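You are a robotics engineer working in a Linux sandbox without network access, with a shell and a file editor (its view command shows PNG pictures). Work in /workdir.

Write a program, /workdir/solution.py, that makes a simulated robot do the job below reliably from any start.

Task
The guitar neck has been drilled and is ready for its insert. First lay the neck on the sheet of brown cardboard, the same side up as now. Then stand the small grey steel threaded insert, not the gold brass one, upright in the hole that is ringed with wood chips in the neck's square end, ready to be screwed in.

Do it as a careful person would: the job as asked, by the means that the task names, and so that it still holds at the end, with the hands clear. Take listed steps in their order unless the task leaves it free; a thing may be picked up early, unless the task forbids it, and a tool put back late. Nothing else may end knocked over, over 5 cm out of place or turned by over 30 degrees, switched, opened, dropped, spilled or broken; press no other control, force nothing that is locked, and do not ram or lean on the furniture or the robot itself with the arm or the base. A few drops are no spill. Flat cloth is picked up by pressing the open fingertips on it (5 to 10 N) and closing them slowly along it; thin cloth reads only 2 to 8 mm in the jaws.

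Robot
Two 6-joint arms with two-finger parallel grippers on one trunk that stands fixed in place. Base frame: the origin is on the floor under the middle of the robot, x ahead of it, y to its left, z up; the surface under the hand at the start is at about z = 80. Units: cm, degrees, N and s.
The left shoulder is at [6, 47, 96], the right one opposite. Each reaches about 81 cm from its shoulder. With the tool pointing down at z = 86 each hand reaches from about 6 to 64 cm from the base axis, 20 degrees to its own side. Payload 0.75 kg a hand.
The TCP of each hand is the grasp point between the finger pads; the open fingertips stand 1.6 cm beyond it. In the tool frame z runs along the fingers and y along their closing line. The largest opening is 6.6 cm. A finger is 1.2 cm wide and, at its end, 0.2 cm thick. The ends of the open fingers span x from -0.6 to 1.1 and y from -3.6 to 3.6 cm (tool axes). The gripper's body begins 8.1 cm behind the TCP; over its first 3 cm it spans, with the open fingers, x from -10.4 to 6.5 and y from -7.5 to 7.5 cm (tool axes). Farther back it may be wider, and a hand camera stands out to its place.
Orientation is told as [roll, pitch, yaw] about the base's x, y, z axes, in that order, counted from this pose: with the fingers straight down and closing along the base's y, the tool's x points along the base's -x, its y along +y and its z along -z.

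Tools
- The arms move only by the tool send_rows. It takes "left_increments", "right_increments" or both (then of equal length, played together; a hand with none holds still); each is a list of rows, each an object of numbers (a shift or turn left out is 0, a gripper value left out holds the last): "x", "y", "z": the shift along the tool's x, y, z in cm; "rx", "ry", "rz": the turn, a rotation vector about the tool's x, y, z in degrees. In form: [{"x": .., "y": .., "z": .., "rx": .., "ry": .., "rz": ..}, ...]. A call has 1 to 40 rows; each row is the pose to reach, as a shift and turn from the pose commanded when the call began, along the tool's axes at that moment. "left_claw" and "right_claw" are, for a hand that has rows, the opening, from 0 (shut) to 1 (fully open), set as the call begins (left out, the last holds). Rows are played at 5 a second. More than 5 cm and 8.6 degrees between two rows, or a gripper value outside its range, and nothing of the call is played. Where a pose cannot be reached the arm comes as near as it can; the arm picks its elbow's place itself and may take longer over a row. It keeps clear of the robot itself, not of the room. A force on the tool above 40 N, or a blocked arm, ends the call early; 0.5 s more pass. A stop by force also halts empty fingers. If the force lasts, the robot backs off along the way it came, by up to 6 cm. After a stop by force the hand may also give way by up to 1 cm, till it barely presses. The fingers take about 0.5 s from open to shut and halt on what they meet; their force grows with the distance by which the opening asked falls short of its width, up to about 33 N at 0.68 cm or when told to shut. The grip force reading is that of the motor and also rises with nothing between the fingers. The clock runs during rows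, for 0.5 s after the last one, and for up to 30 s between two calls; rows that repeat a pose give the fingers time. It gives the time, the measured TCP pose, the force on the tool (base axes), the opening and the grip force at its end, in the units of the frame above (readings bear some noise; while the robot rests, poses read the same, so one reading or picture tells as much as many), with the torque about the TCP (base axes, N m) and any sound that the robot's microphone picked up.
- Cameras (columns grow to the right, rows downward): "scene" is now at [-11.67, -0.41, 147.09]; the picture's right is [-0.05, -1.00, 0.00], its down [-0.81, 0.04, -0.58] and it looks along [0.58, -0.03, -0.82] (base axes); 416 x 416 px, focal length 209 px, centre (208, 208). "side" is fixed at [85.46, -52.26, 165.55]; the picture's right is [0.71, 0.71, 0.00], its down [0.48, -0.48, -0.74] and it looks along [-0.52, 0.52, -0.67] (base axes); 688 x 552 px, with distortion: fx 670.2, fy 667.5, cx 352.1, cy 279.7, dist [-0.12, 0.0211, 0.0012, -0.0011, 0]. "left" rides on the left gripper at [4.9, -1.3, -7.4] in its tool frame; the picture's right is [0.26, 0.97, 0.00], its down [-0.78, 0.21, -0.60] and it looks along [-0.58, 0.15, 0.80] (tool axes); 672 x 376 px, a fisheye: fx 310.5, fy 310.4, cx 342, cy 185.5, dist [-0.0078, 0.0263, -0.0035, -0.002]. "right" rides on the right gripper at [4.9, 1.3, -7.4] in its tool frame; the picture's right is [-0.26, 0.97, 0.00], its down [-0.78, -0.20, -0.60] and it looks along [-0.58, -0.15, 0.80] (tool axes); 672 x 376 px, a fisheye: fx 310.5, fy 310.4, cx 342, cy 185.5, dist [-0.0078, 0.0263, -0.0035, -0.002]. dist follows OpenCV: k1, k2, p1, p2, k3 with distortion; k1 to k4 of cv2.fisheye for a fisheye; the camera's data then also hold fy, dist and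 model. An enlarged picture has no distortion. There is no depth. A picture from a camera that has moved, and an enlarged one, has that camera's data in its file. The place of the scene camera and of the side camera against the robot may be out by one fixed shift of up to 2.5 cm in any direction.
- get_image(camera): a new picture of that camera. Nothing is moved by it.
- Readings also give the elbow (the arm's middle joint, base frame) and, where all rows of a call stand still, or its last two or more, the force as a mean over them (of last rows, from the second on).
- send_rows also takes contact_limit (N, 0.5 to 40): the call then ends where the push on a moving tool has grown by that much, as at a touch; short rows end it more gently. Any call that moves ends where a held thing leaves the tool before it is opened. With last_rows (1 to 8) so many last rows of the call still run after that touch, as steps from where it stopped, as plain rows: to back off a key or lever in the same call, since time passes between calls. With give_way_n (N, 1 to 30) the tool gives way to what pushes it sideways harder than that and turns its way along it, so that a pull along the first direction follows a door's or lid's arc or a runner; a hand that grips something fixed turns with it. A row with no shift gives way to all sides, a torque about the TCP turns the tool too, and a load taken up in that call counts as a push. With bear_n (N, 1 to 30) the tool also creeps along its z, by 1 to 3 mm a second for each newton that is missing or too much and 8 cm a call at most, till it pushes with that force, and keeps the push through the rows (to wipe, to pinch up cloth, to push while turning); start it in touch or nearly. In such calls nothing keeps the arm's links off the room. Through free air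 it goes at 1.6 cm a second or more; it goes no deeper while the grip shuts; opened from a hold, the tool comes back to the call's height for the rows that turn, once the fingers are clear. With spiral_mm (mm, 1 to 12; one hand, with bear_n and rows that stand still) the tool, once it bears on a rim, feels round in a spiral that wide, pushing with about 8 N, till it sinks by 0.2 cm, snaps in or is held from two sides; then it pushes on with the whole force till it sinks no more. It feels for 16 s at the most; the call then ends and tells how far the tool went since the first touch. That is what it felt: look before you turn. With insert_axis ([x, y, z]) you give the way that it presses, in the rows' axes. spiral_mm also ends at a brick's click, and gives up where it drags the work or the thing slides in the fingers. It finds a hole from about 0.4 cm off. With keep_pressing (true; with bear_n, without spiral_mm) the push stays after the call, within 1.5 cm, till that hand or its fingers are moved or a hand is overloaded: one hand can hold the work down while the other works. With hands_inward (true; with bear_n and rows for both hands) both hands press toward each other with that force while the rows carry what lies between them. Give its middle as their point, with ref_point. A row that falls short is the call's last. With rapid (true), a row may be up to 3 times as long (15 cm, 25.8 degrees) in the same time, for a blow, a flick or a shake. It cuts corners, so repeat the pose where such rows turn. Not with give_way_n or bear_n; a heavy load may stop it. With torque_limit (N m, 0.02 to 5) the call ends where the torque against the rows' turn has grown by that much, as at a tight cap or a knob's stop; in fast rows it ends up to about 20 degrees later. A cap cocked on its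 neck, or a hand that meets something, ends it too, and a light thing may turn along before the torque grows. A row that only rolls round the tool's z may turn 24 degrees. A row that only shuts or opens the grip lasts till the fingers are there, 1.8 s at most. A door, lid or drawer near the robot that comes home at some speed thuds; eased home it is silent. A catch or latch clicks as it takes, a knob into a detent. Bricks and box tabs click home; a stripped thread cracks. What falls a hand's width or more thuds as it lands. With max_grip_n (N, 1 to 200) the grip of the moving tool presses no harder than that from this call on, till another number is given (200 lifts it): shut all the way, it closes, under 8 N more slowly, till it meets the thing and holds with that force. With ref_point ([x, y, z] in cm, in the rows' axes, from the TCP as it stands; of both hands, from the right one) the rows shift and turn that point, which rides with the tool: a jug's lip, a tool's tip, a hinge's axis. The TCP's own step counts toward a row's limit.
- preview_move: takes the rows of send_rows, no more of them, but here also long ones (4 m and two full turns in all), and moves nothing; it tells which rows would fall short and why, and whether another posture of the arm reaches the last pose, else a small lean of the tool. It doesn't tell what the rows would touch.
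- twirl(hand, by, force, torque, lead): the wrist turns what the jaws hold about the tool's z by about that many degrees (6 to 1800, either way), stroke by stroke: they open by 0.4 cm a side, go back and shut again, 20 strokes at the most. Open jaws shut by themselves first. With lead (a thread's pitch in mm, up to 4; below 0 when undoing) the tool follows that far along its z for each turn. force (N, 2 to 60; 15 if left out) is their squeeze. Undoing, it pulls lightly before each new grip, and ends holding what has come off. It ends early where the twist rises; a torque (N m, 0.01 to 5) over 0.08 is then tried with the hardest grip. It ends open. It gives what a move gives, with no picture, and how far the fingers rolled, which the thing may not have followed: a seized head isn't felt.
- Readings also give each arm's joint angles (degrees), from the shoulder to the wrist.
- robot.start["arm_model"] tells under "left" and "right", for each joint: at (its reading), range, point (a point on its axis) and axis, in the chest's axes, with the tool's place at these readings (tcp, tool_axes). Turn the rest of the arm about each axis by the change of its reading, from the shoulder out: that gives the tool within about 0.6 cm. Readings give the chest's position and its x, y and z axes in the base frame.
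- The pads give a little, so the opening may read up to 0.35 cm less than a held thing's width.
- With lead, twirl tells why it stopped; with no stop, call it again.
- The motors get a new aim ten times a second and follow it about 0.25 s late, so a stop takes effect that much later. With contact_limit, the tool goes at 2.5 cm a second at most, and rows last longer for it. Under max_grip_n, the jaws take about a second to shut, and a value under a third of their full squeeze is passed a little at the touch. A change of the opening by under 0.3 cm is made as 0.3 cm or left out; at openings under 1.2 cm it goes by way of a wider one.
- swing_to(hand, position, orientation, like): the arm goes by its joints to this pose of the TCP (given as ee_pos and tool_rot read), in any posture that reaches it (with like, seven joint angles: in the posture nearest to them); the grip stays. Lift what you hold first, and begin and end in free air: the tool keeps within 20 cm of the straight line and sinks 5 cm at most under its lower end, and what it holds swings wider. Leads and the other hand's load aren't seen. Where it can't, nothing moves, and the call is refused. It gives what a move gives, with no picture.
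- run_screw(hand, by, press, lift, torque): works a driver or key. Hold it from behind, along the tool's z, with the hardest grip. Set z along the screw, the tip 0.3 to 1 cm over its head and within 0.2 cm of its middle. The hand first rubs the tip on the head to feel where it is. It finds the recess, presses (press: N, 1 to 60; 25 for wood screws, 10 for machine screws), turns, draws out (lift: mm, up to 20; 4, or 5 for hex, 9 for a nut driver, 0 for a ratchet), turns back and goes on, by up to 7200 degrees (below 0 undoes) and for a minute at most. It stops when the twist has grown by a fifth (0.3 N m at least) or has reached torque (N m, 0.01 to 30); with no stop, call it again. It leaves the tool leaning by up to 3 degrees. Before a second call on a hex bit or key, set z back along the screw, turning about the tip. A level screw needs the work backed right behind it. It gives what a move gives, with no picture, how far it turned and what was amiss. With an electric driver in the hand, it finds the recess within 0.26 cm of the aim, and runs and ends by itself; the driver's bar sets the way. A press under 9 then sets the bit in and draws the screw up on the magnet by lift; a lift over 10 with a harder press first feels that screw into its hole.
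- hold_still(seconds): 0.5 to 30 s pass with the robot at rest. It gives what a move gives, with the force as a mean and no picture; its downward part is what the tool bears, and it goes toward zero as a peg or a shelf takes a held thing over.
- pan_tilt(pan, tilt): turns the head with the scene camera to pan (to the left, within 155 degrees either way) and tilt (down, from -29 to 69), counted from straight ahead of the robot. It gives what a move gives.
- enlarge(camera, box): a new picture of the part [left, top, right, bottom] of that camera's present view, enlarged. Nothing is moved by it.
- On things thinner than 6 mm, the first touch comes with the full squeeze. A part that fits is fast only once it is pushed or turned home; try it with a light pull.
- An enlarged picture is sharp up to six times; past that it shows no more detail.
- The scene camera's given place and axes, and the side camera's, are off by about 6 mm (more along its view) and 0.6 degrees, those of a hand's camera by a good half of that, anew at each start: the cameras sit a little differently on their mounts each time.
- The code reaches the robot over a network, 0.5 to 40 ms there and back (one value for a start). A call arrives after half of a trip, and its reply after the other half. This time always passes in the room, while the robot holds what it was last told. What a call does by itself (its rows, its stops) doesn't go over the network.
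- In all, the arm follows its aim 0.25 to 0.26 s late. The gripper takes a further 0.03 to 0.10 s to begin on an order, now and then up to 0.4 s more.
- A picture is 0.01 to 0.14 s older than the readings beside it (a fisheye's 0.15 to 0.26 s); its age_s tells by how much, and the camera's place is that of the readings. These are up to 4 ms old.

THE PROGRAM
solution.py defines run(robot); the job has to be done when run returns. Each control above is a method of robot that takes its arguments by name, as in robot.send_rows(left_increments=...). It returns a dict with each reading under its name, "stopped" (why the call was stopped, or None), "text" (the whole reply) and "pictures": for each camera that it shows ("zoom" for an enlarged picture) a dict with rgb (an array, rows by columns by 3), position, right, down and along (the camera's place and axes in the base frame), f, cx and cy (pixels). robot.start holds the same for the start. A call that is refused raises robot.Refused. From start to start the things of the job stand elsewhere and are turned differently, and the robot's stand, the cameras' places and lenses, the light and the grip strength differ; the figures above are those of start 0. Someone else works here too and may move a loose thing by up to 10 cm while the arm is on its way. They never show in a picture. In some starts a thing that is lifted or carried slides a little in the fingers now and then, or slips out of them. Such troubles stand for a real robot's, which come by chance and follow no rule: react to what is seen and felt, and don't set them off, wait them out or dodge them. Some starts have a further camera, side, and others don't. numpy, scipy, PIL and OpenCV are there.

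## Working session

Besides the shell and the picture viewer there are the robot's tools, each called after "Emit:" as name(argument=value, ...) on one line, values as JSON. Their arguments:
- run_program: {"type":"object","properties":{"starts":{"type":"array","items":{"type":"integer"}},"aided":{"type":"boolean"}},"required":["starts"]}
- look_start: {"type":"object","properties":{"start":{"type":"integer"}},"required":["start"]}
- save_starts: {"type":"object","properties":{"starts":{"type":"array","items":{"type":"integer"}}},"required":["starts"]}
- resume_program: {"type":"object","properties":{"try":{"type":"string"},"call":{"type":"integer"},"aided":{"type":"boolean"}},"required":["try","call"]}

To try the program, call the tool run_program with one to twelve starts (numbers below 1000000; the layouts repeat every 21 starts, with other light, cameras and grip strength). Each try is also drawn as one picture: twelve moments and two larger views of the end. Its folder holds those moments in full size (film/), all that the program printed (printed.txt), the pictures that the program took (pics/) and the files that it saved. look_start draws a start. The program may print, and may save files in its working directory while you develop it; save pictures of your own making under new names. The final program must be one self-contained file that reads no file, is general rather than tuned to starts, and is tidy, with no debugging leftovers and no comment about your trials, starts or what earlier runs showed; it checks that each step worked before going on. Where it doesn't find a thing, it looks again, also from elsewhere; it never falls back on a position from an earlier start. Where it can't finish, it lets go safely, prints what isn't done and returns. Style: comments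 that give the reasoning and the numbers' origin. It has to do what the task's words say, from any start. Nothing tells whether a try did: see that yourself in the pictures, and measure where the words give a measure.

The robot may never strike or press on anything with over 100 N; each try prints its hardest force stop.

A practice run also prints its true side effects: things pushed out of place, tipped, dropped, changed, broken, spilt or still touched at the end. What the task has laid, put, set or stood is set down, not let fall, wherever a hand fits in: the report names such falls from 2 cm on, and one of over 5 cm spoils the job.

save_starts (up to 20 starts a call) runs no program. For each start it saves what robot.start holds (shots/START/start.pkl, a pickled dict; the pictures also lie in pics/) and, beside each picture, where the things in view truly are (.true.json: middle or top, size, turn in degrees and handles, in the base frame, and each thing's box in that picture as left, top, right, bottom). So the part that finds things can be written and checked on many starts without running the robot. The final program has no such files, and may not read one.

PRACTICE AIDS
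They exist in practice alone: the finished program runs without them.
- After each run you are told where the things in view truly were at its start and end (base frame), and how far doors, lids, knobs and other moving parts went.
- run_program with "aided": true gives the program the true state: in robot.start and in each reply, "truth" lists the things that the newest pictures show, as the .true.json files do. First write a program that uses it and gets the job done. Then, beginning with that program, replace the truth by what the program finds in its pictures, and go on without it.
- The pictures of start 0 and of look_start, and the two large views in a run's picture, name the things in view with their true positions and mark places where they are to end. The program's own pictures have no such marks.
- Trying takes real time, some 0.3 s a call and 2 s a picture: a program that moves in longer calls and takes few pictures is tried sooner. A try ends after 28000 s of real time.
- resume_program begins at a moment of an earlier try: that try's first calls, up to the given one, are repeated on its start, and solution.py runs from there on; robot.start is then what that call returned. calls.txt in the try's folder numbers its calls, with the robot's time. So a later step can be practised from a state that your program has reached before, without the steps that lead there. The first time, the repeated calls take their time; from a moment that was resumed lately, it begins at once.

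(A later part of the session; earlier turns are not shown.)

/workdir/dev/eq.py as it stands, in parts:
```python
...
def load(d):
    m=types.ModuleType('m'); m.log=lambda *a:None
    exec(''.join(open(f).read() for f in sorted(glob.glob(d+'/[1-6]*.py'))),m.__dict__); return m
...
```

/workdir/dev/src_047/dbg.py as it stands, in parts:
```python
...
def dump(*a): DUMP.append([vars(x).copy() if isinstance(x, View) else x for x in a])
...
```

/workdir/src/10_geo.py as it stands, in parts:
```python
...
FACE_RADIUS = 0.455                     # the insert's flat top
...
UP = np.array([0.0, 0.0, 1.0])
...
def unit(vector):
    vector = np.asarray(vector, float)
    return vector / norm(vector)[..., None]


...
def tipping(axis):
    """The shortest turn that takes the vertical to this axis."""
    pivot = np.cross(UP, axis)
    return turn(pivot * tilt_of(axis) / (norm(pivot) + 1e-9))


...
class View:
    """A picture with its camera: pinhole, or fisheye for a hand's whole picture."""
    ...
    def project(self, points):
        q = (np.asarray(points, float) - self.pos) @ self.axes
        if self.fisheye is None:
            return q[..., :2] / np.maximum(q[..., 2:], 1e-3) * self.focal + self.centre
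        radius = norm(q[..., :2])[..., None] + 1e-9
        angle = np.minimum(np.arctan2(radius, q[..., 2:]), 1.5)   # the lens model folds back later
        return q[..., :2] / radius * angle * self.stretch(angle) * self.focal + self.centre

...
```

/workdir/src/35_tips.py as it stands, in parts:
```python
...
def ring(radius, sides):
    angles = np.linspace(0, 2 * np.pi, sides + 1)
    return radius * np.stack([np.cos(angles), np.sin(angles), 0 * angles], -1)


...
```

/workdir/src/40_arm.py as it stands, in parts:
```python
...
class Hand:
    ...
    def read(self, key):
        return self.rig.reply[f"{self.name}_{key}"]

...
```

Emit:
run_program(starts=[259,260,261,262,263,264,265,266,267,268,269,270])

```text
start 259: the program ran to its end; ended at 300 s after 199 calls; force stops 0; side effects: none; picture: runs/051_start259/film.png
truly, at the start (base frame, cm): guitar neck middle [28.5, -12.4, 81.3], turned -91.0 degrees; cardboard sheet middle [55.9, 11.5, 80.2], turned -86.0 degrees; steel threaded insert middle [64.3, 21.1, 81.0], turned -86.0 degrees; neck heel hole top [28.8, 13.9, 80.9], turned -91.0 degrees; right bench drawer middle [42.2, -8.0, 67.8], slid to 0.0 (shut 0.0, open 34.0); brass threaded insert middle [64.9, 11.1, 81.0], turned -86.0 degrees
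truly, at the end (base frame, cm): guitar neck middle [44.5, 6.3, 81.7], turned -86.0 degrees; cardboard sheet middle [56.0, 11.5, 80.2], turned -86.0 degrees; steel threaded insert middle [42.8, 32.5, 83.7], turned -102.0 degrees; neck heel hole top [42.8, 32.6, 81.3], turned -86.0 degrees; mahogany trial block middle [35.0, 70.0, 81.4], turned -90.0 degrees; plywood board middle [62.6, -50.1, 97.8], turned -90.0 degrees; drill press switch middle [56.7, -49.3, 133.2], turned to -25.0 degrees (shut -25.0, open 25.0); grip mat middle [63.5, -51.5, 97.2], its own corners [[50.2, -31.0, 97.2], [50.2, -71.1, 97.2], [71.0, -72.3, 97.2], [80.0, -31.0, 97.2]], 100% lying open; drill chuck middle [65.0, -50.0, 118.1], turned to 0.0 degrees (shut 0.0, open 360.0); drill press table middle [64.5, -50.6, 95.4], slid to 0.0 (shut 0.0, open 4.0); quill lock lever middle [63.9, -42.4, 128.0], turned to 70.0 degrees (shut 0.0, open 70.0); long hex key middle [48.3, 75.0, 81.0], turned -90.0 degrees; drill quill middle [65.0, -50.0, 128.9], slid to 0.0 (shut 0.0, open 6.0)
truly, parts that move: right bench drawer slides from 0 (shut) to 340 (open) mm: 0 at the start, 0 to 0 on the way, 0 at the end; left bench drawer slides from 0 (shut) to 340 (open) mm: 0 at the start, 0 to 0 on the way, 0 at the end; drill chuck turns from 0 (shut) to 360 (open) degrees: 0 at the start, 0 to 0 on the way, 0 at the end; drill press table slides from 0 (shut) to 40 (open) mm: 0 at the start, 0 to 0 on the way, 0 at the end; quill lock lever turns from 0 (shut) to 70 (open) degrees: 70 at the start, 70 to 70 on the way, 70 at the end; drill quill slides from 0 (shut) to 60 (open) mm: 0 at the start, 0 to 0 on the way, 0 at the end; drill press switch turns from -25 (shut) to 25 (open) degrees: -25 at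 the start, -25 to -25 on the way, -25 at the end
Looking again: a move was cut short: stopped in row 7 (left hand): the held thing left the tool; the commanded pose is now the measured one.
Looking again: a move was cut short: stopped in row 9 (right hand): the held thing left the tool; the commanded pose is now the measured one.
Looking again: a move was cut short: stopped in row 4 (left hand): the held thing left the tool; the commanded pose is now the measured one.

start 260: the program ran to its end; ended at 173 s after 124 calls; force stops 0; side effects: none; picture: runs/051_start260/film.png
truly, at the start (base frame, cm): guitar neck middle [30.6, -7.5, 81.3], turned -91.0 degrees; cardboard sheet middle [54.0, 8.0, 80.2], turned -90.0 degrees; steel threaded insert middle [63.0, 17.0, 81.0], turned -90.0 degrees; neck heel hole top [31.2, 18.8, 80.9], turned -91.0 degrees; black neck bolt middle [35.0, 65.0, 83.6], turned -90.0 degrees; mahogany trial block middle [35.0, 65.0, 81.4], turned -90.0 degrees; brass threaded insert middle [63.0, 7.0, 81.0], turned -90.0 degrees; long hex key middle [48.3, 70.0, 81.0], turned -90.0 degrees
truly, at the end (base frame, cm): guitar neck middle [45.3, 4.4, 81.7], turned -90.0 degrees; cardboard sheet middle [54.0, 8.0, 80.2], turned -90.0 degrees; steel threaded insert middle [45.0, 30.8, 83.7], turned -67.0 degrees; neck heel hole top [45.0, 30.8, 81.3], turned -90.0 degrees; black neck bolt middle [35.0, 65.0, 83.6], turned -90.0 degrees; mahogany trial block middle [35.0, 65.0, 81.4], turned -90.0 degrees; plywood board middle [62.6, -55.1, 97.8], turned -90.0 degrees; long hex key middle [48.3, 70.0, 81.0], turned -90.0 degrees; grip mat middle [63.5, -56.5, 97.2], its own corners [[50.2, -36.0, 97.2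], [50.2, -76.1, 97.2], [71.0, -77.4, 97.2], [80.0, -36.0, 97.2]], 100% lying open; drill chuck middle [65.0, -55.0, 118.1], turned to 0.0 degrees (shut 0.0, open 360.0); drill press table middle [64.5, -55.6, 95.4], slid to 0.0 (shut 0.0, open 4.0); quill lock lever middle [63.9, -47.5, 128.0], turned to 70.0 degrees (shut 0.0, open 70.0); vise jaw middle [20.8, 83.0, 85.8], slid to 8.0 (shut 0.0, open 9.0); drill quill middle [65.0, -55.0, 128.9], slid to 0.0 (shut 0.0, open 6.0)
truly, parts that move: vise jaw slides from 0 (shut) to 90 (open) mm: 80 at the start, 80 to 80 on the way, 80 at the end; drill press switch turns from -25 (shut) to 25 (open) degrees: -25 at the start, -25 to -25 on the way, -25 at the end; drill chuck turns from 0 (shut) to 360 (open) degrees: 0 at the start, 0 to 0 on the way, 0 at the end; drill press table slides from 0 (shut) to 40 (open) mm: 0 at the start, 0 to 0 on the way, 0 at the end; quill lock lever turns from 0 (shut) to 70 (open) degrees: 70 at the start, 70 to 70 on the way, 70 at the end; drill quill slides from 0 (shut) to 60 (open) mm: 0 at the start, 0 to 0 on the way, 0 at the end
Looking again: the steel insert is not where it was expected.

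start 261: the program ran to its end; ended at 178 s after 124 calls; force stops 0; side effects: none; picture: runs/051_start261/film.png
truly, at the start (base frame, cm): guitar neck middle [26.6, -19.5, 81.3], turned -97.0 degrees; cardboard sheet middle [54.0, 8.0, 80.2], turned -90.0 degrees; steel threaded insert middle [63.0, 17.0, 81.0], turned -90.0 degrees; neck heel hole top [29.9, 6.6, 80.9], turned -97.0 degrees; brass threaded insert middle [63.0, 7.0, 81.0], turned -90.0 degrees; black neck bolt middle [35.0, 65.0, 83.6], turned -90.0 degrees; mahogany trial block middle [35.0, 65.0, 81.4], turned -90.0 degrees
truly, at the end (base frame, cm): guitar neck middle [44.6, 5.7, 81.7], turned -90.0 degrees; cardboard sheet middle [54.0, 8.0, 80.2], turned -90.0 degrees; steel threaded insert middle [44.7, 32.0, 83.7], turned -91.0 degrees; neck heel hole top [44.7, 32.0, 81.3], turned -90.0 degrees; black neck bolt middle [35.0, 65.0, 83.6], turned -90.0 degrees; mahogany trial block middle [35.0, 65.0, 81.4], turned -90.0 degrees; plywood board middle [62.6, -55.1, 97.8], turned -90.0 degrees; long hex key middle [48.3, 70.0, 81.0], turned -90.0 degrees; grip mat middle [63.5, -56.5, 97.2], its own corners [[50.2, -36.0, 97.2], [50.2, -76.1, 97.2], [71.0, -77.4, 97.2], [80.0, -36.0, 97.2]], 100% lying open; drill chuck middle [65.0, -55.0, 118.1], turned to 0.0 degrees (shut 0.0, open 360.0); drill press table middle [64.5, -55.6, 95.4], slid to 0.0 (shut 0.0, open 4.0); quill lock lever middle [63.9, -47.5, 128.0], turned to 70.0 degrees (shut 0.0, open 70.0); vise jaw middle [20.8, 83.0, 85.8], slid to 8.0 (shut 0.0, open 9.0)
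truly, parts that move: vise jaw slides from 0 (shut) to 90 (open) mm: 80 at the start, 80 to 80 on the way, 80 at the end; drill chuck turns from 0 (shut) to 360 (open) degrees: 0 at the start, 0 to 0 on the way, 0 at the end; drill press table slides from 0 (shut) to 40 (open) mm: 0 at the start, 0 to 0 on the way, 0 at the end; quill lock lever turns from 0 (shut) to 70 (open) degrees: 70 at the start, 70 to 70 on the way, 70 at the end; drill quill slides from 0 (shut) to 60 (open) mm: 0 at the start, 0 to 0 on the way, 0 at the end; drill press switch turns from -25 (shut) to 25 (open) degrees: -25 at the start, -25 to -25 on the way, -25 at the end; sixth tuner post turns from -720 (shut) to 720 (open) degrees: -0 at the start, -0 to -0 on the way, -0 at the end
Looking again: the steel insert is not where it was expected.

start 262: the program ran to its end; ended at 248 s after 176 calls; force stops 0; side effects: none; picture: runs/051_start262/film.png
truly, at the start (base frame, cm): guitar neck middle [31.5, -23.4, 81.3], turned -90.0 degrees; cardboard sheet middle [58.3, 0.8, 80.2], turned -96.0 degrees; steel threaded insert middle [68.2, 8.8, 81.0], turned -96.0 degrees; neck heel hole top [31.5, 3.0, 80.9], turned -90.0 degrees; brass threaded insert middle [67.2, -1.1, 81.0], turned -96.0 degrees; plywood board middle [62.6, -60.1, 97.8], turned -90.0 degrees; grip mat middle [63.5, -61.5, 97.2], its own corners [[50.2, -41.0, 97.2], [50.2, -81.1, 97.2], [71.0, -82.3, 97.2], [80.0, -41.0, 97.2]], 100% lying open; drill press table middle [64.5, -60.6, 95.4], slid to 0.0 (shut 0.0, open 4.0)
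truly, at the end (base frame, cm): guitar neck middle [49.2, 1.9, 81.7], turned -95.0 degrees; cardboard sheet middle [58.3, 0.8, 80.2], turned -96.0 degrees; steel threaded insert middle [51.6, 28.2, 83.7], turned -119.0 degrees; neck heel hole top [51.6, 28.2, 81.3], turned -95.0 degrees; black neck bolt middle [35.0, 60.0, 83.6], turned -90.0 degrees; mahogany trial block middle [35.0, 60.0, 81.4], turned -90.0 degrees; long hex key middle [48.3, 65.0, 81.0], turned -90.0 degrees; vise jaw middle [20.8, 78.0, 85.8], slid to 8.0 (shut 0.0, open 9.0); plywood board middle [62.6, -60.1, 97.8], turned -90.0 degrees; drill press switch middle [56.7, -59.3, 133.2], turned to -25.0 degrees (shut -25.0, open 25.0); grip mat middle [63.5, -61.5, 97.2], its own corners [[50.2, -41.0, 97.2], [50.2, -81.1, 97.2], [71.0, -82.3, 97.2], [80.0, -41.0, 97.2]], 100% lying open; drill chuck middle [65.0, -60.0, 118.1], turned to 0.0 degrees (shut 0.0, open 360.0); quill lock lever middle [63.9, -52.4, 128.0], turned to 70.0 degrees (shut 0.0, open 70.0); drill press table middle [64.5, -60.6, 95.4], slid to 0.0 (shut 0.0, open 4.0); vise handle middle [12.1, 78.0, 84.0], turned to 7200.0 degrees (shut 0.0, open 8100.0); drill quill middle [65.0, -60.0, 128.9], slid to 0.0 (shut 0.0, open 6.0)
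truly, parts that move: drill press table slides from 0 (shut) to 40 (open) mm: 0 at the start, 0 to 0 on the way, 0 at the end; vise jaw slides from 0 (shut) to 90 (open) mm: 80 at the start, 80 to 80 on the way, 80 at the end; drill press switch turns from -25 (shut) to 25 (open) degrees: -25 at the start, -25 to -25 on the way, -25 at the end; drill chuck turns from 0 (shut) to 360 (open) degrees: 0 at the start, 0 to 0 on the way, 0 at the end; quill lock lever turns from 0 (shut) to 70 (open) degrees: 70 at the start, 70 to 70 on the way, 70 at the end; drill quill slides from 0 (shut) to 60 (open) mm: 0 at the start, 0 to 0 on the way, 0 at the end; vise handle turns from 0 (shut) to 8100 (open) degrees: 7200 at the start, 7200 to 7200 on the way, 7200 at the end
Looking again: a move was cut short: stopped in row 6 (left hand): the held thing left the tool; the commanded pose is now the measured one.

start 263: the program ran to its end; ended at 409 s after 288 calls; force stops 0; side effects: none; picture: runs/051_start263/film.png
truly, at the start (base frame, cm): guitar neck middle [24.1, -24.3, 81.3], turned -87.0 degrees; cardboard sheet middle [57.0, -4.4, 80.2], turned -93.0 degrees; steel threaded insert middle [66.4, 4.1, 81.0], turned -93.0 degrees; neck heel hole top [22.6, 2.0, 80.9], turned -87.0 degrees; brass threaded insert middle [65.9, -5.9, 81.0], turned -93.0 degrees
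truly, at the end (base frame, cm): guitar neck middle [48.3, -3.6, 81.7], turned -93.0 degrees; cardboard sheet middle [57.0, -4.2, 80.2], turned -92.0 degrees; steel threaded insert middle [49.8, 22.7, 83.7], turned -76.0 degrees; neck heel hole top [49.8, 22.7, 81.3], turned -93.0 degrees; mahogany trial block middle [35.0, 60.0, 81.4], turned -90.0 degrees; long hex key middle [48.3, 65.0, 81.0], turned -90.0 degrees; vise jaw middle [20.8, 78.0, 85.8], slid to 8.0 (shut 0.0, open 9.0); drill press switch middle [56.6, -59.3, 133.2], turned to -25.0 degrees (shut -25.0, open 25.0); plywood board middle [62.6, -60.1, 97.8], turned -90.0 degrees; grip mat middle [63.5, -61.5, 97.2], its own corners [[50.2, -41.0, 97.2], [50.2, -81.1, 97.2], [71.0, -82.4, 97.2], [80.0, -41.0, 97.2]], 100% lying open; drill chuck middle [65.0, -60.0, 118.1], turned to 0.0 degrees (shut 0.0, open 360.0); quill lock lever middle [63.9, -52.5, 128.0], turned to 70.0 degrees (shut 0.0, open 70.0); drill press table middle [64.5, -60.6, 95.4], slid to 0.0 (shut 0.0, open 4.0); drill quill middle [65.0, -60.0, 128.9], slid to 0.0 (shut 0.0, open 6.0)
truly, parts that move: vise jaw slides from 0 (shut) to 90 (open) mm: 80 at the start, 80 to 80 on the way, 80 at the end; vise handle turns from 0 (shut) to 8100 (open) degrees: 7200 at the start, 7200 to 7200 on the way, 7200 at the end; drill press switch turns from -25 (shut) to 25 (open) degrees: -25 at the start, -25 to -25 on the way, -25 at the end; drill chuck turns from 0 (shut) to 360 (open) degrees: 0 at the start, 0 to 0 on the way, 0 at the end; quill lock lever turns from 0 (shut) to 70 (open) degrees: 70 at the start, 70 to 70 on the way, 70 at the end; drill press table slides from 0 (shut) to 40 (open) mm: 0 at the start, 0 to 0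 on the way, 0 at the end; drill quill slides from 0 (shut) to 60 (open) mm: 0 at the start, 0 to 0 on the way, 0 at the end; right bench drawer slides from 0 (shut) to 340 (open) mm: 0 at the start, 0 to 0 on the way, 0 at the end
Looking again: a move was cut short: stopped in row 8 (right hand): the held thing left the tool; the commanded pose is now the measured one.
Looking again: the fingers did not get down beside the neck.
Looking again: a move was cut short: stopped in row 4 (right hand): the held thing left the tool; the commanded pose is now the measured one.
Looking again: a move was cut short: stopped in row 6 (left hand): the held thing left the tool; the commanded pose is now the measured one.
Looking again: the steel insert does not stand upright.

start 264: the program ran to its end; ended at 446 s after 298 calls; force stops 0; side effects: none; picture: runs/051_start264/film.png
truly, at the start (base frame, cm): guitar neck middle [31.5, -18.4, 81.3], turned -90.0 degrees; cardboard sheet middle [55.2, 8.4, 80.2], turned 88.0 degrees; steel threaded insert middle [45.9, -0.3, 81.0], turned 88.0 degrees; neck heel hole top [31.5, 8.0, 80.9], turned -90.0 degrees; brass threaded insert middle [46.2, 9.7, 81.0], turned 88.0 degrees; right bench drawer middle [42.2, -13.0, 67.8], slid to 0.0 (shut 0.0, open 34.0)
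truly, at the end (base frame, cm): guitar neck middle [51.9, 3.7, 81.7], turned -99.0 degrees; cardboard sheet middle [54.3, 8.4, 80.2], turned 88.0 degrees; steel threaded insert middle [55.8, 29.8, 83.7], turned 120.0 degrees; neck heel hole top [55.8, 29.8, 81.3], turned -99.0 degrees; mahogany trial block middle [35.0, 65.0, 81.4], turned -90.0 degrees; plywood board middle [62.6, -55.1, 97.8], turned -90.0 degrees; drill press switch middle [56.6, -54.3, 133.2], turned to -25.0 degrees (shut -25.0, open 25.0); grip mat middle [63.5, -56.5, 97.2], its own corners [[50.2, -36.0, 97.2], [50.2, -76.1, 97.2], [71.0, -77.4, 97.2], [80.0, -36.0, 97.2]], 100% lying open; drill chuck middle [65.0, -55.0, 118.1], turned to 0.0 degrees (shut 0.0, open 360.0); long hex key middle [48.3, 70.0, 81.0], turned -90.0 degrees; drill press table middle [64.5, -55.6, 95.4], slid to 0.0 (shut 0.0, open 4.0); quill lock lever middle [63.9, -47.5, 128.0], turned to 70.0 degrees (shut 0.0, open 70.0); drill quill middle [65.0, -55.0, 128.9], slid to 0.0 (shut 0.0, open 6.0); vise jaw middle [20.8, 83.0, 85.8], slid to 8.0 (shut 0.0, open 9.0)
truly, parts that move: right bench drawer slides from 0 (shut) to 340 (open) mm: 0 at the start, 0 to 0 on the way, 0 at the end; vise jaw slides from 0 (shut) to 90 (open) mm: 80 at the start, 80 to 80 on the way, 80 at the end; left bench drawer slides from 0 (shut) to 340 (open) mm: 0 at the start, 0 to 0 on the way, 0 at the end; drill chuck turns from 0 (shut) to 360 (open) degrees: 0 at the start, 0 to 0 on the way, 0 at the end; drill press table slides from 0 (shut) to 40 (open) mm: 0 at the start, 0 to 0 on the way, 0 at the end; quill lock lever turns from 0 (shut) to 70 (open) degrees: 70 at the start, 70 to 70 on the way, 70 at the end;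 drill quill slides from 0 (shut) to 60 (open) mm: 0 at the start, 0 to 0 on the way, 0 at the end; drill press switch turns from -25 (shut) to 25 (open) degrees: -25 at the start, -25 to -25 on the way, -25 at the end
Looking again: a move was cut short: stopped in row 5 (left hand): the held thing left the tool; the commanded pose is now the measured one.
Looking again: a move was cut short: stopped in row 7 (right hand): the held thing left the tool; the commanded pose is now the measured one.
Looking again: a move was cut short: stopped in row 7 (right hand): the held thing left the tool; the commanded pose is now the measured one.
Looking again: a move was cut short: stopped in row 4 (left hand): the held thing left the tool; the commanded pose is now the measured one.
Looking again: a move was cut short: stopped in row 5 (left hand): the held thing left the tool; the commanded pose is now the measured one.
Looking again: a move was cut short: stopped in row 8 (right hand): the held thing left the tool; the commanded pose is now the measured one.

start 265: the program ran to its end; ended at 201 s after 140 calls; force stops 0; side effects: none; picture: runs/051_start265/film.png
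truly, at the start (base frame, cm): guitar neck middle [33.3, -24.7, 81.3], turned -93.0 degrees; cardboard sheet middle [59.5, -3.0, 80.2], turned 92.0 degrees; steel threaded insert middle [50.9, -12.4, 81.0], turned 92.0 degrees; neck heel hole top [34.5, 1.6, 80.9], turned -93.0 degrees; brass threaded insert middle [50.5, -2.4, 81.0], turned 92.0 degrees; right bench drawer middle [47.2, -18.0, 67.8], slid to 0.0 (shut 0.0, open 34.0)
truly, at the end (base frame, cm): guitar neck middle [56.3, -3.3, 81.7], turned -91.0 degrees; cardboard sheet middle [60.0, -3.0, 80.2], turned 93.0 degrees; steel threaded insert middle [57.0, 23.0, 83.7], turned 158.0 degrees; neck heel hole top [57.0, 23.0, 81.3], turned -91.0 degrees; black neck bolt middle [40.0, 60.0, 83.6], turned -90.0 degrees; mahogany trial block middle [40.0, 60.0, 81.4], turned -90.0 degrees; vise jaw middle [25.8, 78.0, 85.8], slid to 8.0 (shut 0.0, open 9.0); long hex key middle [53.3, 65.0, 81.0], turned -90.0 degrees; vise handle middle [17.1, 78.0, 84.0], turned to 7200.0 degrees (shut 0.0, open 8100.0); drill press switch middle [61.7, -59.3, 133.2], turned to -25.0 degrees (shut -25.0, open 25.0); plywood board middle [67.6, -60.1, 97.8], turned -90.0 degrees
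truly, parts that move: right bench drawer slides from 0 (shut) to 340 (open) mm: 0 at the start, 0 to 0 on the way, 0 at the end; vise jaw slides from 0 (shut) to 90 (open) mm: 80 at the start, 80 to 80 on the way, 80 at the end; vise handle turns from 0 (shut) to 8100 (open) degrees: 7200 at the start, 7200 to 7200 on the way, 7200 at the end; drill press switch turns from -25 (shut) to 25 (open) degrees: -25 at the start, -25 to -25 on the way, -25 at the end; left bench drawer slides from 0 (shut) to 340 (open) mm: 0 at the start, 0 to 0 on the way, 0 at the end; drill press table slides from 0 (shut) to 40 (open) mm: 0 at the start, 0 to 0 on the way, 0 at the end

start 266: the program ran to its end; ended at 296 s after 199 calls; force stops 0; side effects: none; picture: runs/051_start266/film.png
truly, at the start (base frame, cm): guitar neck middle [27.5, -6.0, 81.3], turned -96.0 degrees; cardboard sheet middle [54.0, 8.0, 80.2], turned -90.0 degrees; steel threaded insert middle [63.0, 17.0, 81.0], turned -90.0 degrees; neck heel hole top [30.2, 20.2, 80.9], turned -96.0 degrees; right bench drawer middle [42.2, -13.0, 67.8], slid to 0.0 (shut 0.0, open 34.0); brass threaded insert middle [63.0, 7.0, 81.0], turned -90.0 degrees
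truly, at the end (base frame, cm): guitar neck middle [45.3, 4.2, 81.7], turned -91.0 degrees; cardboard sheet middle [53.6, 7.9, 80.2], turned -90.0 degrees; steel threaded insert middle [45.6, 30.6, 83.7], turned -98.0 degrees; neck heel hole top [45.7, 30.6, 81.3], turned -91.0 degrees; black neck bolt middle [35.0, 65.0, 83.6], turned -90.0 degrees; mahogany trial block middle [35.0, 65.0, 81.4], turned -90.0 degrees; plywood board middle [62.6, -55.1, 97.8], turned -90.0 degrees; drill press switch middle [56.6, -54.3, 133.2], turned to -25.0 degrees (shut -25.0, open 25.0); grip mat middle [63.5, -56.5, 97.2], its own corners [[50.2, -36.0, 97.2], [50.2, -76.1, 97.2], [71.0, -77.4, 97.2], [80.0, -36.0, 97.2]], 100% lying open; long hex key middle [48.3, 70.0, 81.0], turned -90.0 degrees; drill chuck middle [65.0, -55.0, 118.1], turned to 0.0 degrees (shut 0.0, open 360.0); drill press table middle [64.5, -55.6, 95.4], slid to 0.0 (shut 0.0, open 4.0); quill lock lever middle [63.9, -47.5, 128.0], turned to 70.0 degrees (shut 0.0, open 70.0); vise jaw middle [20.8, 83.0, 85.8], slid to 8.0 (shut 0.0, open 9.0); drill quill middle [65.0, -55.0, 128.9], slid to 0.0 (shut 0.0, open 6.0)
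truly, parts that move: right bench drawer slides from 0 (shut) to 340 (open) mm: 0 at the start, 0 to 0 on the way, 0 at the end; vise jaw slides from 0 (shut) to 90 (open) mm: 80 at the start, 80 to 80 on the way, 80 at the end; left bench drawer slides from 0 (shut) to 340 (open) mm: 0 at the start, 0 to 0 on the way, 0 at the end; drill chuck turns from 0 (shut) to 360 (open) degrees: 0 at the start, 0 to 0 on the way, 0 at the end; drill press table slides from 0 (shut) to 40 (open) mm: 0 at the start, 0 to 0 on the way, 0 at the end; quill lock lever turns from 0 (shut) to 70 (open) degrees: 70 at the start, 70 to 70 on the way, 70 at the end; drill quill slides from 0 (shut) to 60 (open) mm: 0 at the start, 0 to 0 on the way, 0 at the end; drill press switch turns from -25 (shut) to 25 (open) degrees: -25 at the start, -25 to -25 on the way, -25 at the end
Looking again: a move was cut short: stopped in row 9 (right hand): the held thing left the tool; the commanded pose is now the measured one.
Looking again: a move was cut short: stopped in row 6 (right hand): the held thing left the tool; the commanded pose is now the measured one.
Looking again: a move was cut short: stopped in row 8 (right hand): the held thing left the tool; the commanded pose is now the measured one.

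start 267: the program ran to its end; ended at 170 s after 118 calls; force stops 0; side effects: none; picture: runs/051_start267/film.png
truly, at the start (base frame, cm): guitar neck middle [26.8, -19.5, 81.3], turned -95.0 degrees; cardboard sheet middle [54.0, 8.0, 80.2], turned -90.0 degrees; steel threaded insert middle [63.0, 17.0, 81.0], turned -90.0 degrees; neck heel hole top [29.1, 6.8, 80.9], turned -95.0 degrees; brass threaded insert middle [63.0, 7.0, 81.0], turned -90.0 degrees
truly, at the end (base frame, cm): guitar neck middle [45.9, 4.7, 81.7], turned -91.0 degrees; cardboard sheet middle [54.0, 8.0, 80.2], turned -90.0 degrees; steel threaded insert middle [46.1, 31.0, 83.7], turned -96.0 degrees; neck heel hole top [46.1, 31.0, 81.3], turned -91.0 degrees; black neck bolt middle [35.0, 65.0, 83.6], turned -90.0 degrees; mahogany trial block middle [35.0, 65.0, 81.4], turned -90.0 degrees; plywood board middle [62.6, -55.1, 97.8], turned -90.0 degrees; drill press switch middle [56.6, -54.3, 133.2], turned to -25.0 degrees (shut -25.0, open 25.0); long hex key middle [48.3, 70.0, 81.0], turned -90.0 degrees; grip mat middle [63.5, -56.5, 97.2], its own corners [[50.2, -36.0, 97.2], [50.2, -76.1, 97.2], [71.0, -77.4, 97.2], [80.0, -36.0, 97.2]], 100% lying open; drill chuck middle [65.0, -55.0, 118.1], turned to 0.0 degrees (shut 0.0, open 360.0); drill press table middle [64.5, -55.6, 95.4], slid to 0.0 (shut 0.0, open 4.0); quill lock lever middle [63.9, -47.5, 128.0], turned to 70.0 degrees (shut 0.0, open 70.0); vise jaw middle [20.8, 83.0, 85.8], slid to 8.0 (shut 0.0, open 9.0); drill quill middle [65.0, -55.0, 128.9], slid to 0.0 (shut 0.0, open 6.0)
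truly, parts that move: vise jaw slides from 0 (shut) to 90 (open) mm: 80 at the start, 80 to 80 on the way, 80 at the end; drill press switch turns from -25 (shut) to 25 (open) degrees: -25 at the start, -25 to -25 on the way, -25 at the end; drill chuck turns from 0 (shut) to 360 (open) degrees: 0 at the start, 0 to 0 on the way, 0 at the end; drill press table slides from 0 (shut) to 40 (open) mm: 0 at the start, 0 to 0 on the way, 0 at the end; quill lock lever turns from 0 (shut) to 70 (open) degrees: 70 at the start, 70 to 70 on the way, 70 at the end; drill quill slides from 0 (shut) to 60 (open) mm: 0 at the start, 0 to 0 on the way, 0 at the end

start 268: the program ran to its end; ended at 170 s after 117 calls; force stops 0; side effects: none; picture: runs/051_start268/film.png
truly, at the start (base frame, cm): guitar neck middle [31.5, -18.4, 81.3], turned -90.0 degrees; cardboard sheet middle [57.7, 6.3, 80.2], turned 90.0 degrees; steel threaded insert middle [48.6, -2.6, 81.0], turned 90.0 degrees; neck heel hole top [31.5, 8.0, 80.9], turned -90.0 degrees; brass threaded insert middle [48.7, 7.4, 81.0], turned 90.0 degrees
truly, at the end (base frame, cm): guitar neck middle [54.6, 1.7, 81.7], turned -95.0 degrees; cardboard sheet middle [57.7, 6.3, 80.2], turned 90.0 degrees; steel threaded insert middle [56.7, 28.0, 83.7], turned 124.0 degrees; neck heel hole top [56.7, 28.0, 81.3], turned -95.0 degrees; black neck bolt middle [35.0, 65.0, 83.6], turned -90.0 degrees; mahogany trial block middle [35.0, 65.0, 81.4], turned -90.0 degrees; plywood board middle [62.6, -55.1, 97.8], turned -90.0 degrees; grip mat middle [63.5, -56.5, 97.2], its own corners [[50.2, -36.0, 97.2], [50.2, -76.1, 97.2], [71.0, -77.3, 97.2], [80.0, -36.0, 97.2]], 100%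 lying open; drill chuck middle [65.0, -55.0, 118.1], turned to 0.0 degrees (shut 0.0, open 360.0); long hex key middle [48.3, 70.0, 81.0], turned -90.0 degrees; drill press table middle [64.5, -55.6, 95.4], slid to 0.0 (shut 0.0, open 4.0); quill lock lever middle [63.9, -47.4, 128.0], turned to 70.0 degrees (shut 0.0, open 70.0); drill quill middle [65.0, -55.0, 128.9], slid to 0.0 (shut 0.0, open 6.0); vise jaw middle [20.8, 83.0, 85.8], slid to 8.0 (shut 0.0, open 9.0)
truly, parts that move: vise jaw slides from 0 (shut) to 90 (open) mm: 80 at the start, 80 to 80 on the way, 80 at the end; drill press switch turns from -25 (shut) to 25 (open) degrees: -25 at the start, -25 to -25 on the way, -25 at the end; drill chuck turns from 0 (shut) to 360 (open) degrees: 0 at the start, 0 to 0 on the way, 0 at the end; drill press table slides from 0 (shut) to 40 (open) mm: 0 at the start, 0 to 0 on the way, 0 at the end; quill lock lever turns from 0 (shut) to 70 (open) degrees: 70 at the start, 70 to 70 on the way, 70 at the end; drill quill slides from 0 (shut) to 60 (open) mm: 0 at the start, 0 to 0 on the way, 0 at the end
Looking again: the steel insert is not where it was expected.

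start 269: the program ran to its end; ended at 197 s after 140 calls; force stops 0; side effects: none; picture: runs/051_start269/film.png
truly, at the start (base frame, cm): guitar neck middle [28.1, 20.2, 81.3], turned 96.0 degrees; cardboard sheet middle [57.8, 0.4, 80.2], turned -84.0 degrees; steel threaded insert middle [65.8, 10.3, 81.0], turned -84.0 degrees; neck heel hole top [30.8, -6.0, 80.9], turned 96.0 degrees; brass threaded insert middle [66.9, 0.3, 81.0], turned -84.0 degrees; black neck bolt middle [35.0, 60.0, 83.6], turned -90.0 degrees
truly, at the end (base frame, cm): guitar neck middle [49.3, 4.7, 81.7], turned 102.0 degrees; cardboard sheet middle [57.8, 0.4, 80.2], turned -84.0 degrees; steel threaded insert middle [54.6, -21.1, 83.7], turned -112.0 degrees; neck heel hole top [54.6, -21.1, 81.3], turned 102.0 degrees; black neck bolt middle [35.0, 60.0, 83.6], turned -90.0 degrees; mahogany trial block middle [35.0, 60.0, 81.4], turned -90.0 degrees; long hex key middle [48.3, 65.0, 81.0], turned -90.0 degrees; vise jaw middle [20.8, 78.0, 85.8], slid to 8.0 (shut 0.0, open 9.0); plywood board middle [62.6, -60.1, 97.8], turned -90.0 degrees; drill press switch middle [56.6, -59.3, 133.2], turned to -25.0 degrees (shut -25.0, open 25.0); grip mat middle [63.5, -61.5, 97.2], its own corners [[50.2, -41.0, 97.2], [50.2, -81.1, 97.2], [71.0, -82.4, 97.2], [80.0, -41.0, 97.2]], 100% lying open; drill chuck middle [65.0, -60.0, 118.1], turned to 0.0 degrees (shut 0.0, open 360.0); quill lock lever middle [63.9, -52.5, 128.0], turned to 70.0 degrees (shut 0.0, open 70.0); drill press table middle [64.5, -60.6, 95.4], slid to 0.0 (shut 0.0, open 4.0); vise handle middle [12.1, 78.0, 84.0], turned to 7200.0 degrees (shut 0.0, open 8100.0); drill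 quill middle [65.0, -60.0, 128.9], slid to 0.0 (shut 0.0, open 6.0)
truly, parts that move: vise jaw slides from 0 (shut) to 90 (open) mm: 80 at the start, 80 to 80 on the way, 80 at the end; vise handle turns from 0 (shut) to 8100 (open) degrees: 7200 at the start, 7200 to 7200 on the way, 7200 at the end; drill press switch turns from -25 (shut) to 25 (open) degrees: -25 at the start, -25 to -25 on the way, -25 at the end; drill chuck turns from 0 (shut) to 360 (open) degrees: 0 at the start, 0 to 0 on the way, 0 at the end; quill lock lever turns from 0 (shut) to 70 (open) degrees: 70 at the start, 70 to 70 on the way, 70 at the end; drill press table slides from 0 (shut) to 40 (open) mm: 0 at the start, 0 to 0 on the way, 0 at the end; drill quill slides from 0 (shut) to 60 (open) mm: 0 at the start, 0 to 0 on the way, 0 at the end; sixth tuner post turns from -720 (shut) to 720 (open) degrees: -0 at the start, -0 to -0 on the way, -0 at the end

start 270: the program ran to its end; ended at 266 s after 264 calls; force stops 0; side effects: none; picture: runs/051_start270/film.png
truly, at the start (base frame, cm): guitar neck middle [32.8, 24.7, 81.3], turned 83.0 degrees; cardboard sheet middle [61.4, 6.2, 80.2], turned -91.0 degrees; steel threaded insert middle [70.6, 15.0, 81.0], turned -91.0 degrees; neck heel hole top [29.7, -1.5, 80.9], turned 83.0 degrees; black neck bolt middle [35.0, 65.0, 83.6], turned -90.0 degrees; brass threaded insert middle [70.4, 5.0, 81.0], turned -91.0 degrees; mahogany trial block middle [35.0, 65.0, 81.4], turned -90.0 degrees
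truly, at the end (base frame, cm): guitar neck middle [52.6, 11.5, 81.7], turned 83.0 degrees; cardboard sheet middle [61.4, 6.2, 80.2], turned -91.0 degrees; steel threaded insert middle [75.7, 7.6, 81.0], turned -84.0 degrees; neck heel hole top [49.5, -14.7, 81.3], turned 83.0 degrees; black neck bolt middle [35.0, 65.0, 83.6], turned -90.0 degrees; mahogany trial block middle [35.0, 65.0, 81.4], turned -90.0 degrees; plywood board middle [62.6, -55.1, 97.8], turned -90.0 degrees; drill press switch middle [56.7, -54.3, 133.2], turned to -25.0 degrees (shut -25.0, open 25.0); grip mat middle [63.5, -56.5, 97.2], its own corners [[50.2, -36.0, 97.2], [50.2, -76.1, 97.2], [71.0, -77.3, 97.2], [80.0, -36.0, 97.2]], 100% lying open; drill chuck middle [65.0, -55.0, 118.1], turned to 0.0 degrees (shut 0.0, open 360.0); long hex key middle [48.3, 70.0, 81.0], turned -90.0 degrees; drill press table middle [64.5, -55.6, 95.4], slid to 0.0 (shut 0.0, open 4.0); quill lock lever middle [63.9, -47.4, 128.0], turned to 70.0 degrees (shut 0.0, open 70.0); vise jaw middle [20.8, 83.0, 85.8], slid to 8.0 (shut 0.0, open 9.0); drill quill middle [65.0, -55.0, 128.9], slid to 0.0 (shut 0.0, open 6.0)
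truly, parts that move: vise jaw slides from 0 (shut) to 90 (open) mm: 80 at the start, 80 to 80 on the way, 80 at the end; drill chuck turns from 0 (shut) to 360 (open) degrees: 0 at the start, 0 to 0 on the way, 0 at the end; drill press table slides from 0 (shut) to 40 (open) mm: 0 at the start, 0 to 0 on the way, 0 at the end; quill lock lever turns from 0 (shut) to 70 (open) degrees: 70 at the start, 70 to 70 on the way, 70 at the end; drill press switch turns from -25 (shut) to 25 (open) degrees: -25 at the start, -25 to -25 on the way, -25 at the end; drill quill slides from 0 (shut) to 60 (open) mm: 0 at the start, 0 to 0 on the way, 0 at the end; sixth tuner post turns from -720 (shut) to 720 (open) degrees: -0 at the start, -0 to -0 on the way, -0 at the end
Looking again: the steel insert does not stand upright.
Looking again: no hand can reach the steel insert.
Looking again: no hand can reach the steel insert.
Looking again: no hand can reach the steel insert.
Looking again: no hand can reach the steel insert.
Looking again: no hand can reach the steel insert.
Looking again: no hand can reach the steel insert.
Looking again: no hand can reach the steel insert.
Looking again: no hand can reach the steel insert.
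Looking again: no hand can reach the steel insert.
Looking again: no hand can reach the steel insert.
Looking again: no hand can reach the steel insert.
Looking again: no hand can reach the steel insert.
Looking again: no hand can reach the steel insert.
Looking again: no hand can reach the steel insert.
Looking again: no hand can reach the steel insert.
Looking again: no hand can reach the steel insert.
Not done: the steel insert does not stand in the hole.
```

```bash
cd /workdir; grep -B14 -m1 'TROUBLE the steel' runs/051_start270/log.txt | cut -c1-190; grep -A4 -m1 'TROUBLE the steel' runs/051_start270/log.txt | cut -c1-190; echo; grep -B9 -A3 -m1 'TROUBLE the steel' runs/051_start263/log.txt | cut -c1-190;  cat dev/crops.py
```

```text
grip [('right', 6.6, 0.0, array([ 49.16, -15.39,  80.81])), ('left', 6.6, 0.0, array([54.07, 25.82, 80.98]))]
   right at [ 49.09 -15.41  84.99] miss [-0.07 -0.03 -0.01] [ 0.11 -0.13  0.28] F [-2.2, -1.5, -9.5] 6.6
   left at [54.13 25.87 85.09] miss [0.06 0.05 0.09] [-0.1   0.01 -0.3 ] F [-3.0, 0.7, -8.9] 6.6
   left at [54.22 25.9  94.14] miss [0.09 0.03 0.14] [0. 0. 0.] F [-3.4, 1.4, -8.5] 6.6
   right at [ 49.16 -15.3   94.09] miss [-0.05  0.03  0.09] [ 0.12 -0.03  0.29] F [-2.7, -1.7, -10.2] 6.6
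survey neck [ 49.92 -12.28] 83.78981430295904 sheet [61.1   8.82] 89.0 steel [70.55 17.43 80.4 ] [70.41  7.48 80.4 ] 1.0046969180435004
direct 416.75861484832353 29.999999999999993
staged 8.305745350894606 left 51.99999999999999 [41.1   2.82 80.  ]
grip [('left', 2.99, 0.0, array([ 26.8 ,  50.07, 107.94]))]
   left at [69.58 17.91 89.85] miss [-0.18  0.12 -0.2 ] [-0.12  0.14 -0.06] F [-20.1, 10.4, 2.4] 2.99
   left at [70.77 17.31 84.77] miss [-0.07  0.01 -0.29] [ 0.19  0.22 -0.04] F [-20.4, 12.1, 3.7] 2.99
socket [1.24 2.07 1.26] [14.71  0.18] 0.63 0
TROUBLE in hand 2.99
   left at [70.75 17.28 87.63] miss [-0.02 -0.03 -0.14] [0.22 0.34 0.28] F [4.5, -2.6, -8.3] 2.99
TROUBLE the steel insert does not stand upright
TROUBLE the steel insert does not stand upright
   left at [70.58 17.3  93.95] miss [-0.05 -0.04 -0.05] [-0.   0.  -0.1] F [-3.0, 0.8, -8.0] 2.99
survey neck [ 49.68 -12.4 ] 83.84071792413637 sheet [60.7   8.83] 89.0 steel [75.3  10.02 80.4 ] [70.15  7.4  80.4 ] 1.003921675539691
direct 384.5288765766819 29.999999999999993
staged 78.73064777345219 left 55.99999999999999 [40.7  -3.17 80.  ]

direct 91.21669956885923 29.999999999999993
staged 6.689232381128234 left 53.99999999999999 [61.55 21.97 80.4 ]
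grip [('left', 3.01, 0.1, array([ 26.21,  46.9 , 108.38]))]
   left at [64.83  4.04 89.84] miss [-0.04  0.05 -0.22] [ 0.03  0.01 -0.01] F [-23.0, 14.8, 1.6] 3.01
   left at [65.81  3.27 84.93] miss [-0.04 -0.   -0.13] [ 0.12  0.18 -0.21] F [-22.7, 13.4, 4.5] 3.01
socket [ 0.2  -1.96  2.05] [ 0.69 -9.07] 0.29 0
socket [ 0.27 -1.68  2.34] [12.39  0.65] 0.59 5
TROUBLE in hand 3.01
   left at [65.6   3.16 87.67] miss [-0.21 -0.1  -0.26] [ 0.33  0.36 -0.14] F [-2.5, 2.1, -9.0] 3.01
TROUBLE the steel insert does not stand upright
   left at [64.68  3.97 93.79] miss [ 0.01  0.12 -0.21] [ 0.16 -0.    0.05] F [25.9, -19.1, -2.5] 3.01
survey neck [49.26 21.45] -93.37736248691722 sheet [56.25 -5.04] 87.5 steel [63.36 -2.07 80.4 ] [65.37 -6.64 80.4 ] 0.9844270967440619
direct 117.02263323484695 29.999999999999993
"""crops of socket pictures: python3 dev/crops.py run:k run:k ... (k = picture number as in dev/pics.py)"""
import sys,pickle,numpy as np,cv2
exec(''.join(open(f'src/{n}').read() for n in ('10_geo.py','20_map.py','30_reg.py','35_tips.py')))
def V(d):
    v=View.__new__(View); v.__dict__.update(d); return v
tiles=[]; S=380
for a in sys.argv[1:]:
    r,k=a.split(':'); D=pickle.load(open(f'runs/{r}/dump.pkl','rb')); items=[]
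    for d in D:
        if not(items and items[-1][1]['rgb'] is d[1]['rgb']): items.append(d)
    d=items[int(k)]; v=V(d[1]); c=v.project(d[2]-0.3*d[4]); h=1.0*v.pixels_per_cm(d[2])
    M=np.array([[S/2/h,0,S/2-c[0]*S/2/h],[0,S/2/h,S/2-c[1]*S/2/h]])
    im=cv2.warpAffine(v.rgb,M,(S,S),flags=cv2.INTER_CUBIC)
    im=(255*(im/255.)**0.6).astype(np.uint8)
    cv2.putText(im,a[4:]+f' {v.pixels_per_cm(d[2]):.0f}',(5,20),0,.6,(255,255,255),2); tiles.append(im)
while len(tiles)%4: tiles.append(0*tiles[0])
cv2.imwrite('v/m.png',np.vstack([np.hstack(tiles[i:i+4]) for i in range(0,len(tiles),4)])[...,::-1])
```

View /workdir/runs/051_start270/film.png

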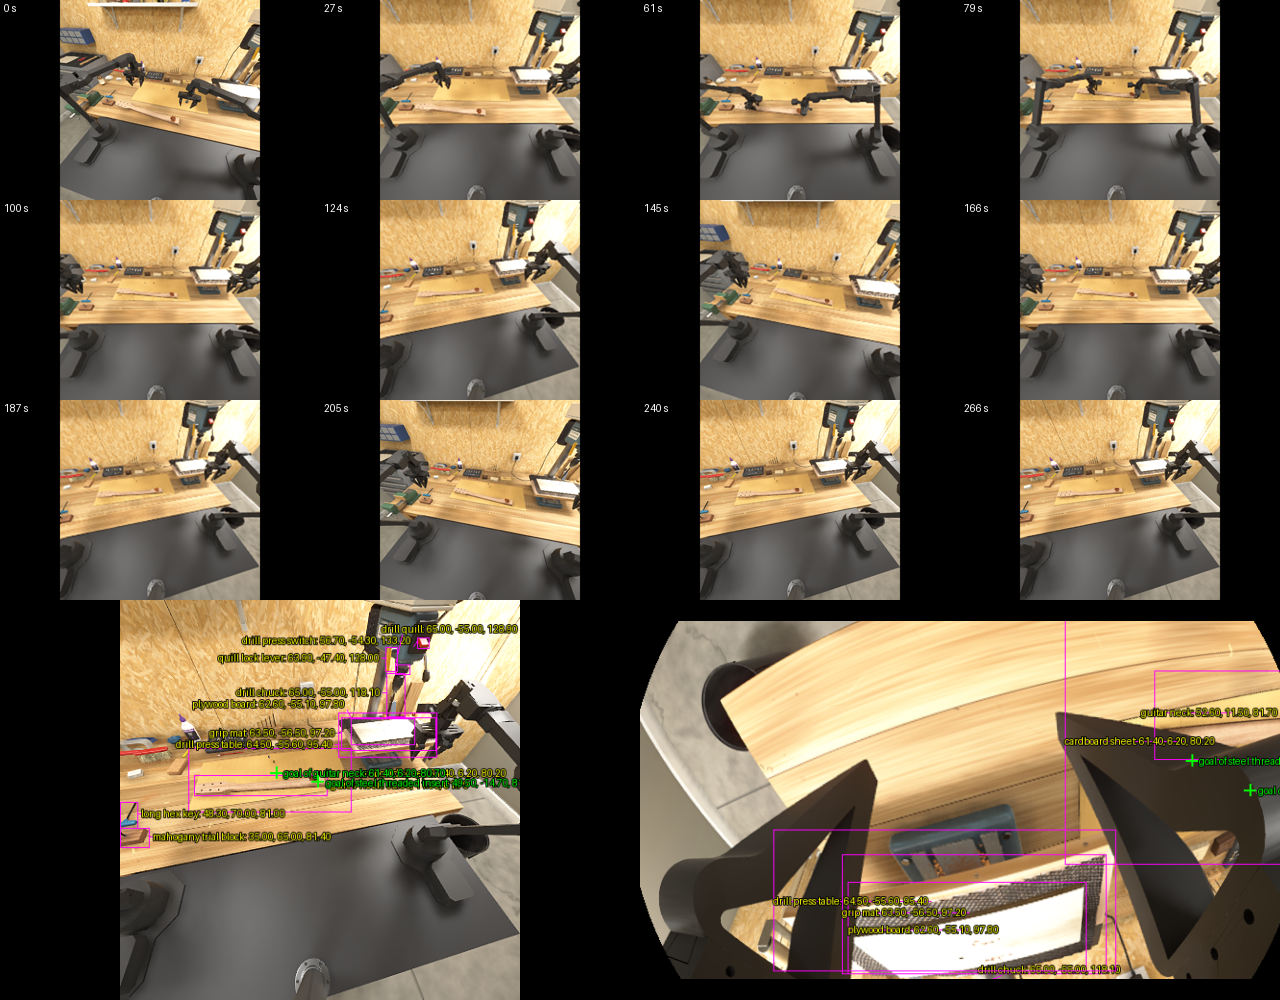

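```bash
cd /workdir; cat > dev/falsefit.py <<'E'
import sys,pickle,numpy as np,cv2
exec(''.join(open(f'src/{n}').read() for n in ('10_geo.py','20_map.py','30_reg.py','35_tips.py')))
def V(d):
    v=View.__new__(View); v.__dict__.update(d); return v
tiles=[]
for a in sys.argv[1:]:
    r,k=a.split(':'); D=pickle.load(open(f'runs/{r}/dump.pkl','rb')); d=D[int(k)]
    v=V(d[1]); im=v.rgb.copy(); top,reach,tipped,found,ax,rating=d[2:]
    uv=v.project(found+ring(FACE_RADIUS,40)@tipping(ax).T)
    cv2.polylines(im,[np.round(uv*8).astype(np.int32)],True,(255,0,0),1,cv2.LINE_AA,3)
    print(a,rating,'cos',unit(v.pos-found)@ax, unit(v.pos-top)@UP, im.shape)
    tiles.append(cv2.resize(im,(560,560)))
cv2.imwrite('v/m.png',np.hstack(tiles)[...,::-1])
E
python3 dev/falsefit.py 051_start270:0 051_start263:1; grep -n -E 'get_image|pan_tilt|swing' runs/051_start270/calls.txt | sed -n 8,24p | cut -c1-120
```

```text
051_start270:0 0.6329253184138157 cos 0.05654226694372262 0.4318452527964623 (672, 672, 3)
051_start263:1 0.5876043339574045 cos 0.05219894282043371 0.44380174690434615 (672, 672, 3)
27:27 48.9 s get_image
30:30 54.0 s get_image
45:45 84.8 s swing_to
47:47 88.5 s swing_to
48:48 89.5 s pan_tilt
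50:50 90.5 s get_image
65:65 112.3 s swing_to
66:66 113.4 s pan_tilt
68:68 114.4 s get_image
78:78 124.0 s pan_tilt
80:80 125.0 s get_image
90:90 134.4 s pan_tilt
92:92 135.5 s get_image
101:101 144.6 s pan_tilt
103:103 145.6 s get_image
113:113 155.6 s pan_tilt
115:115 156.6 s get_image
```

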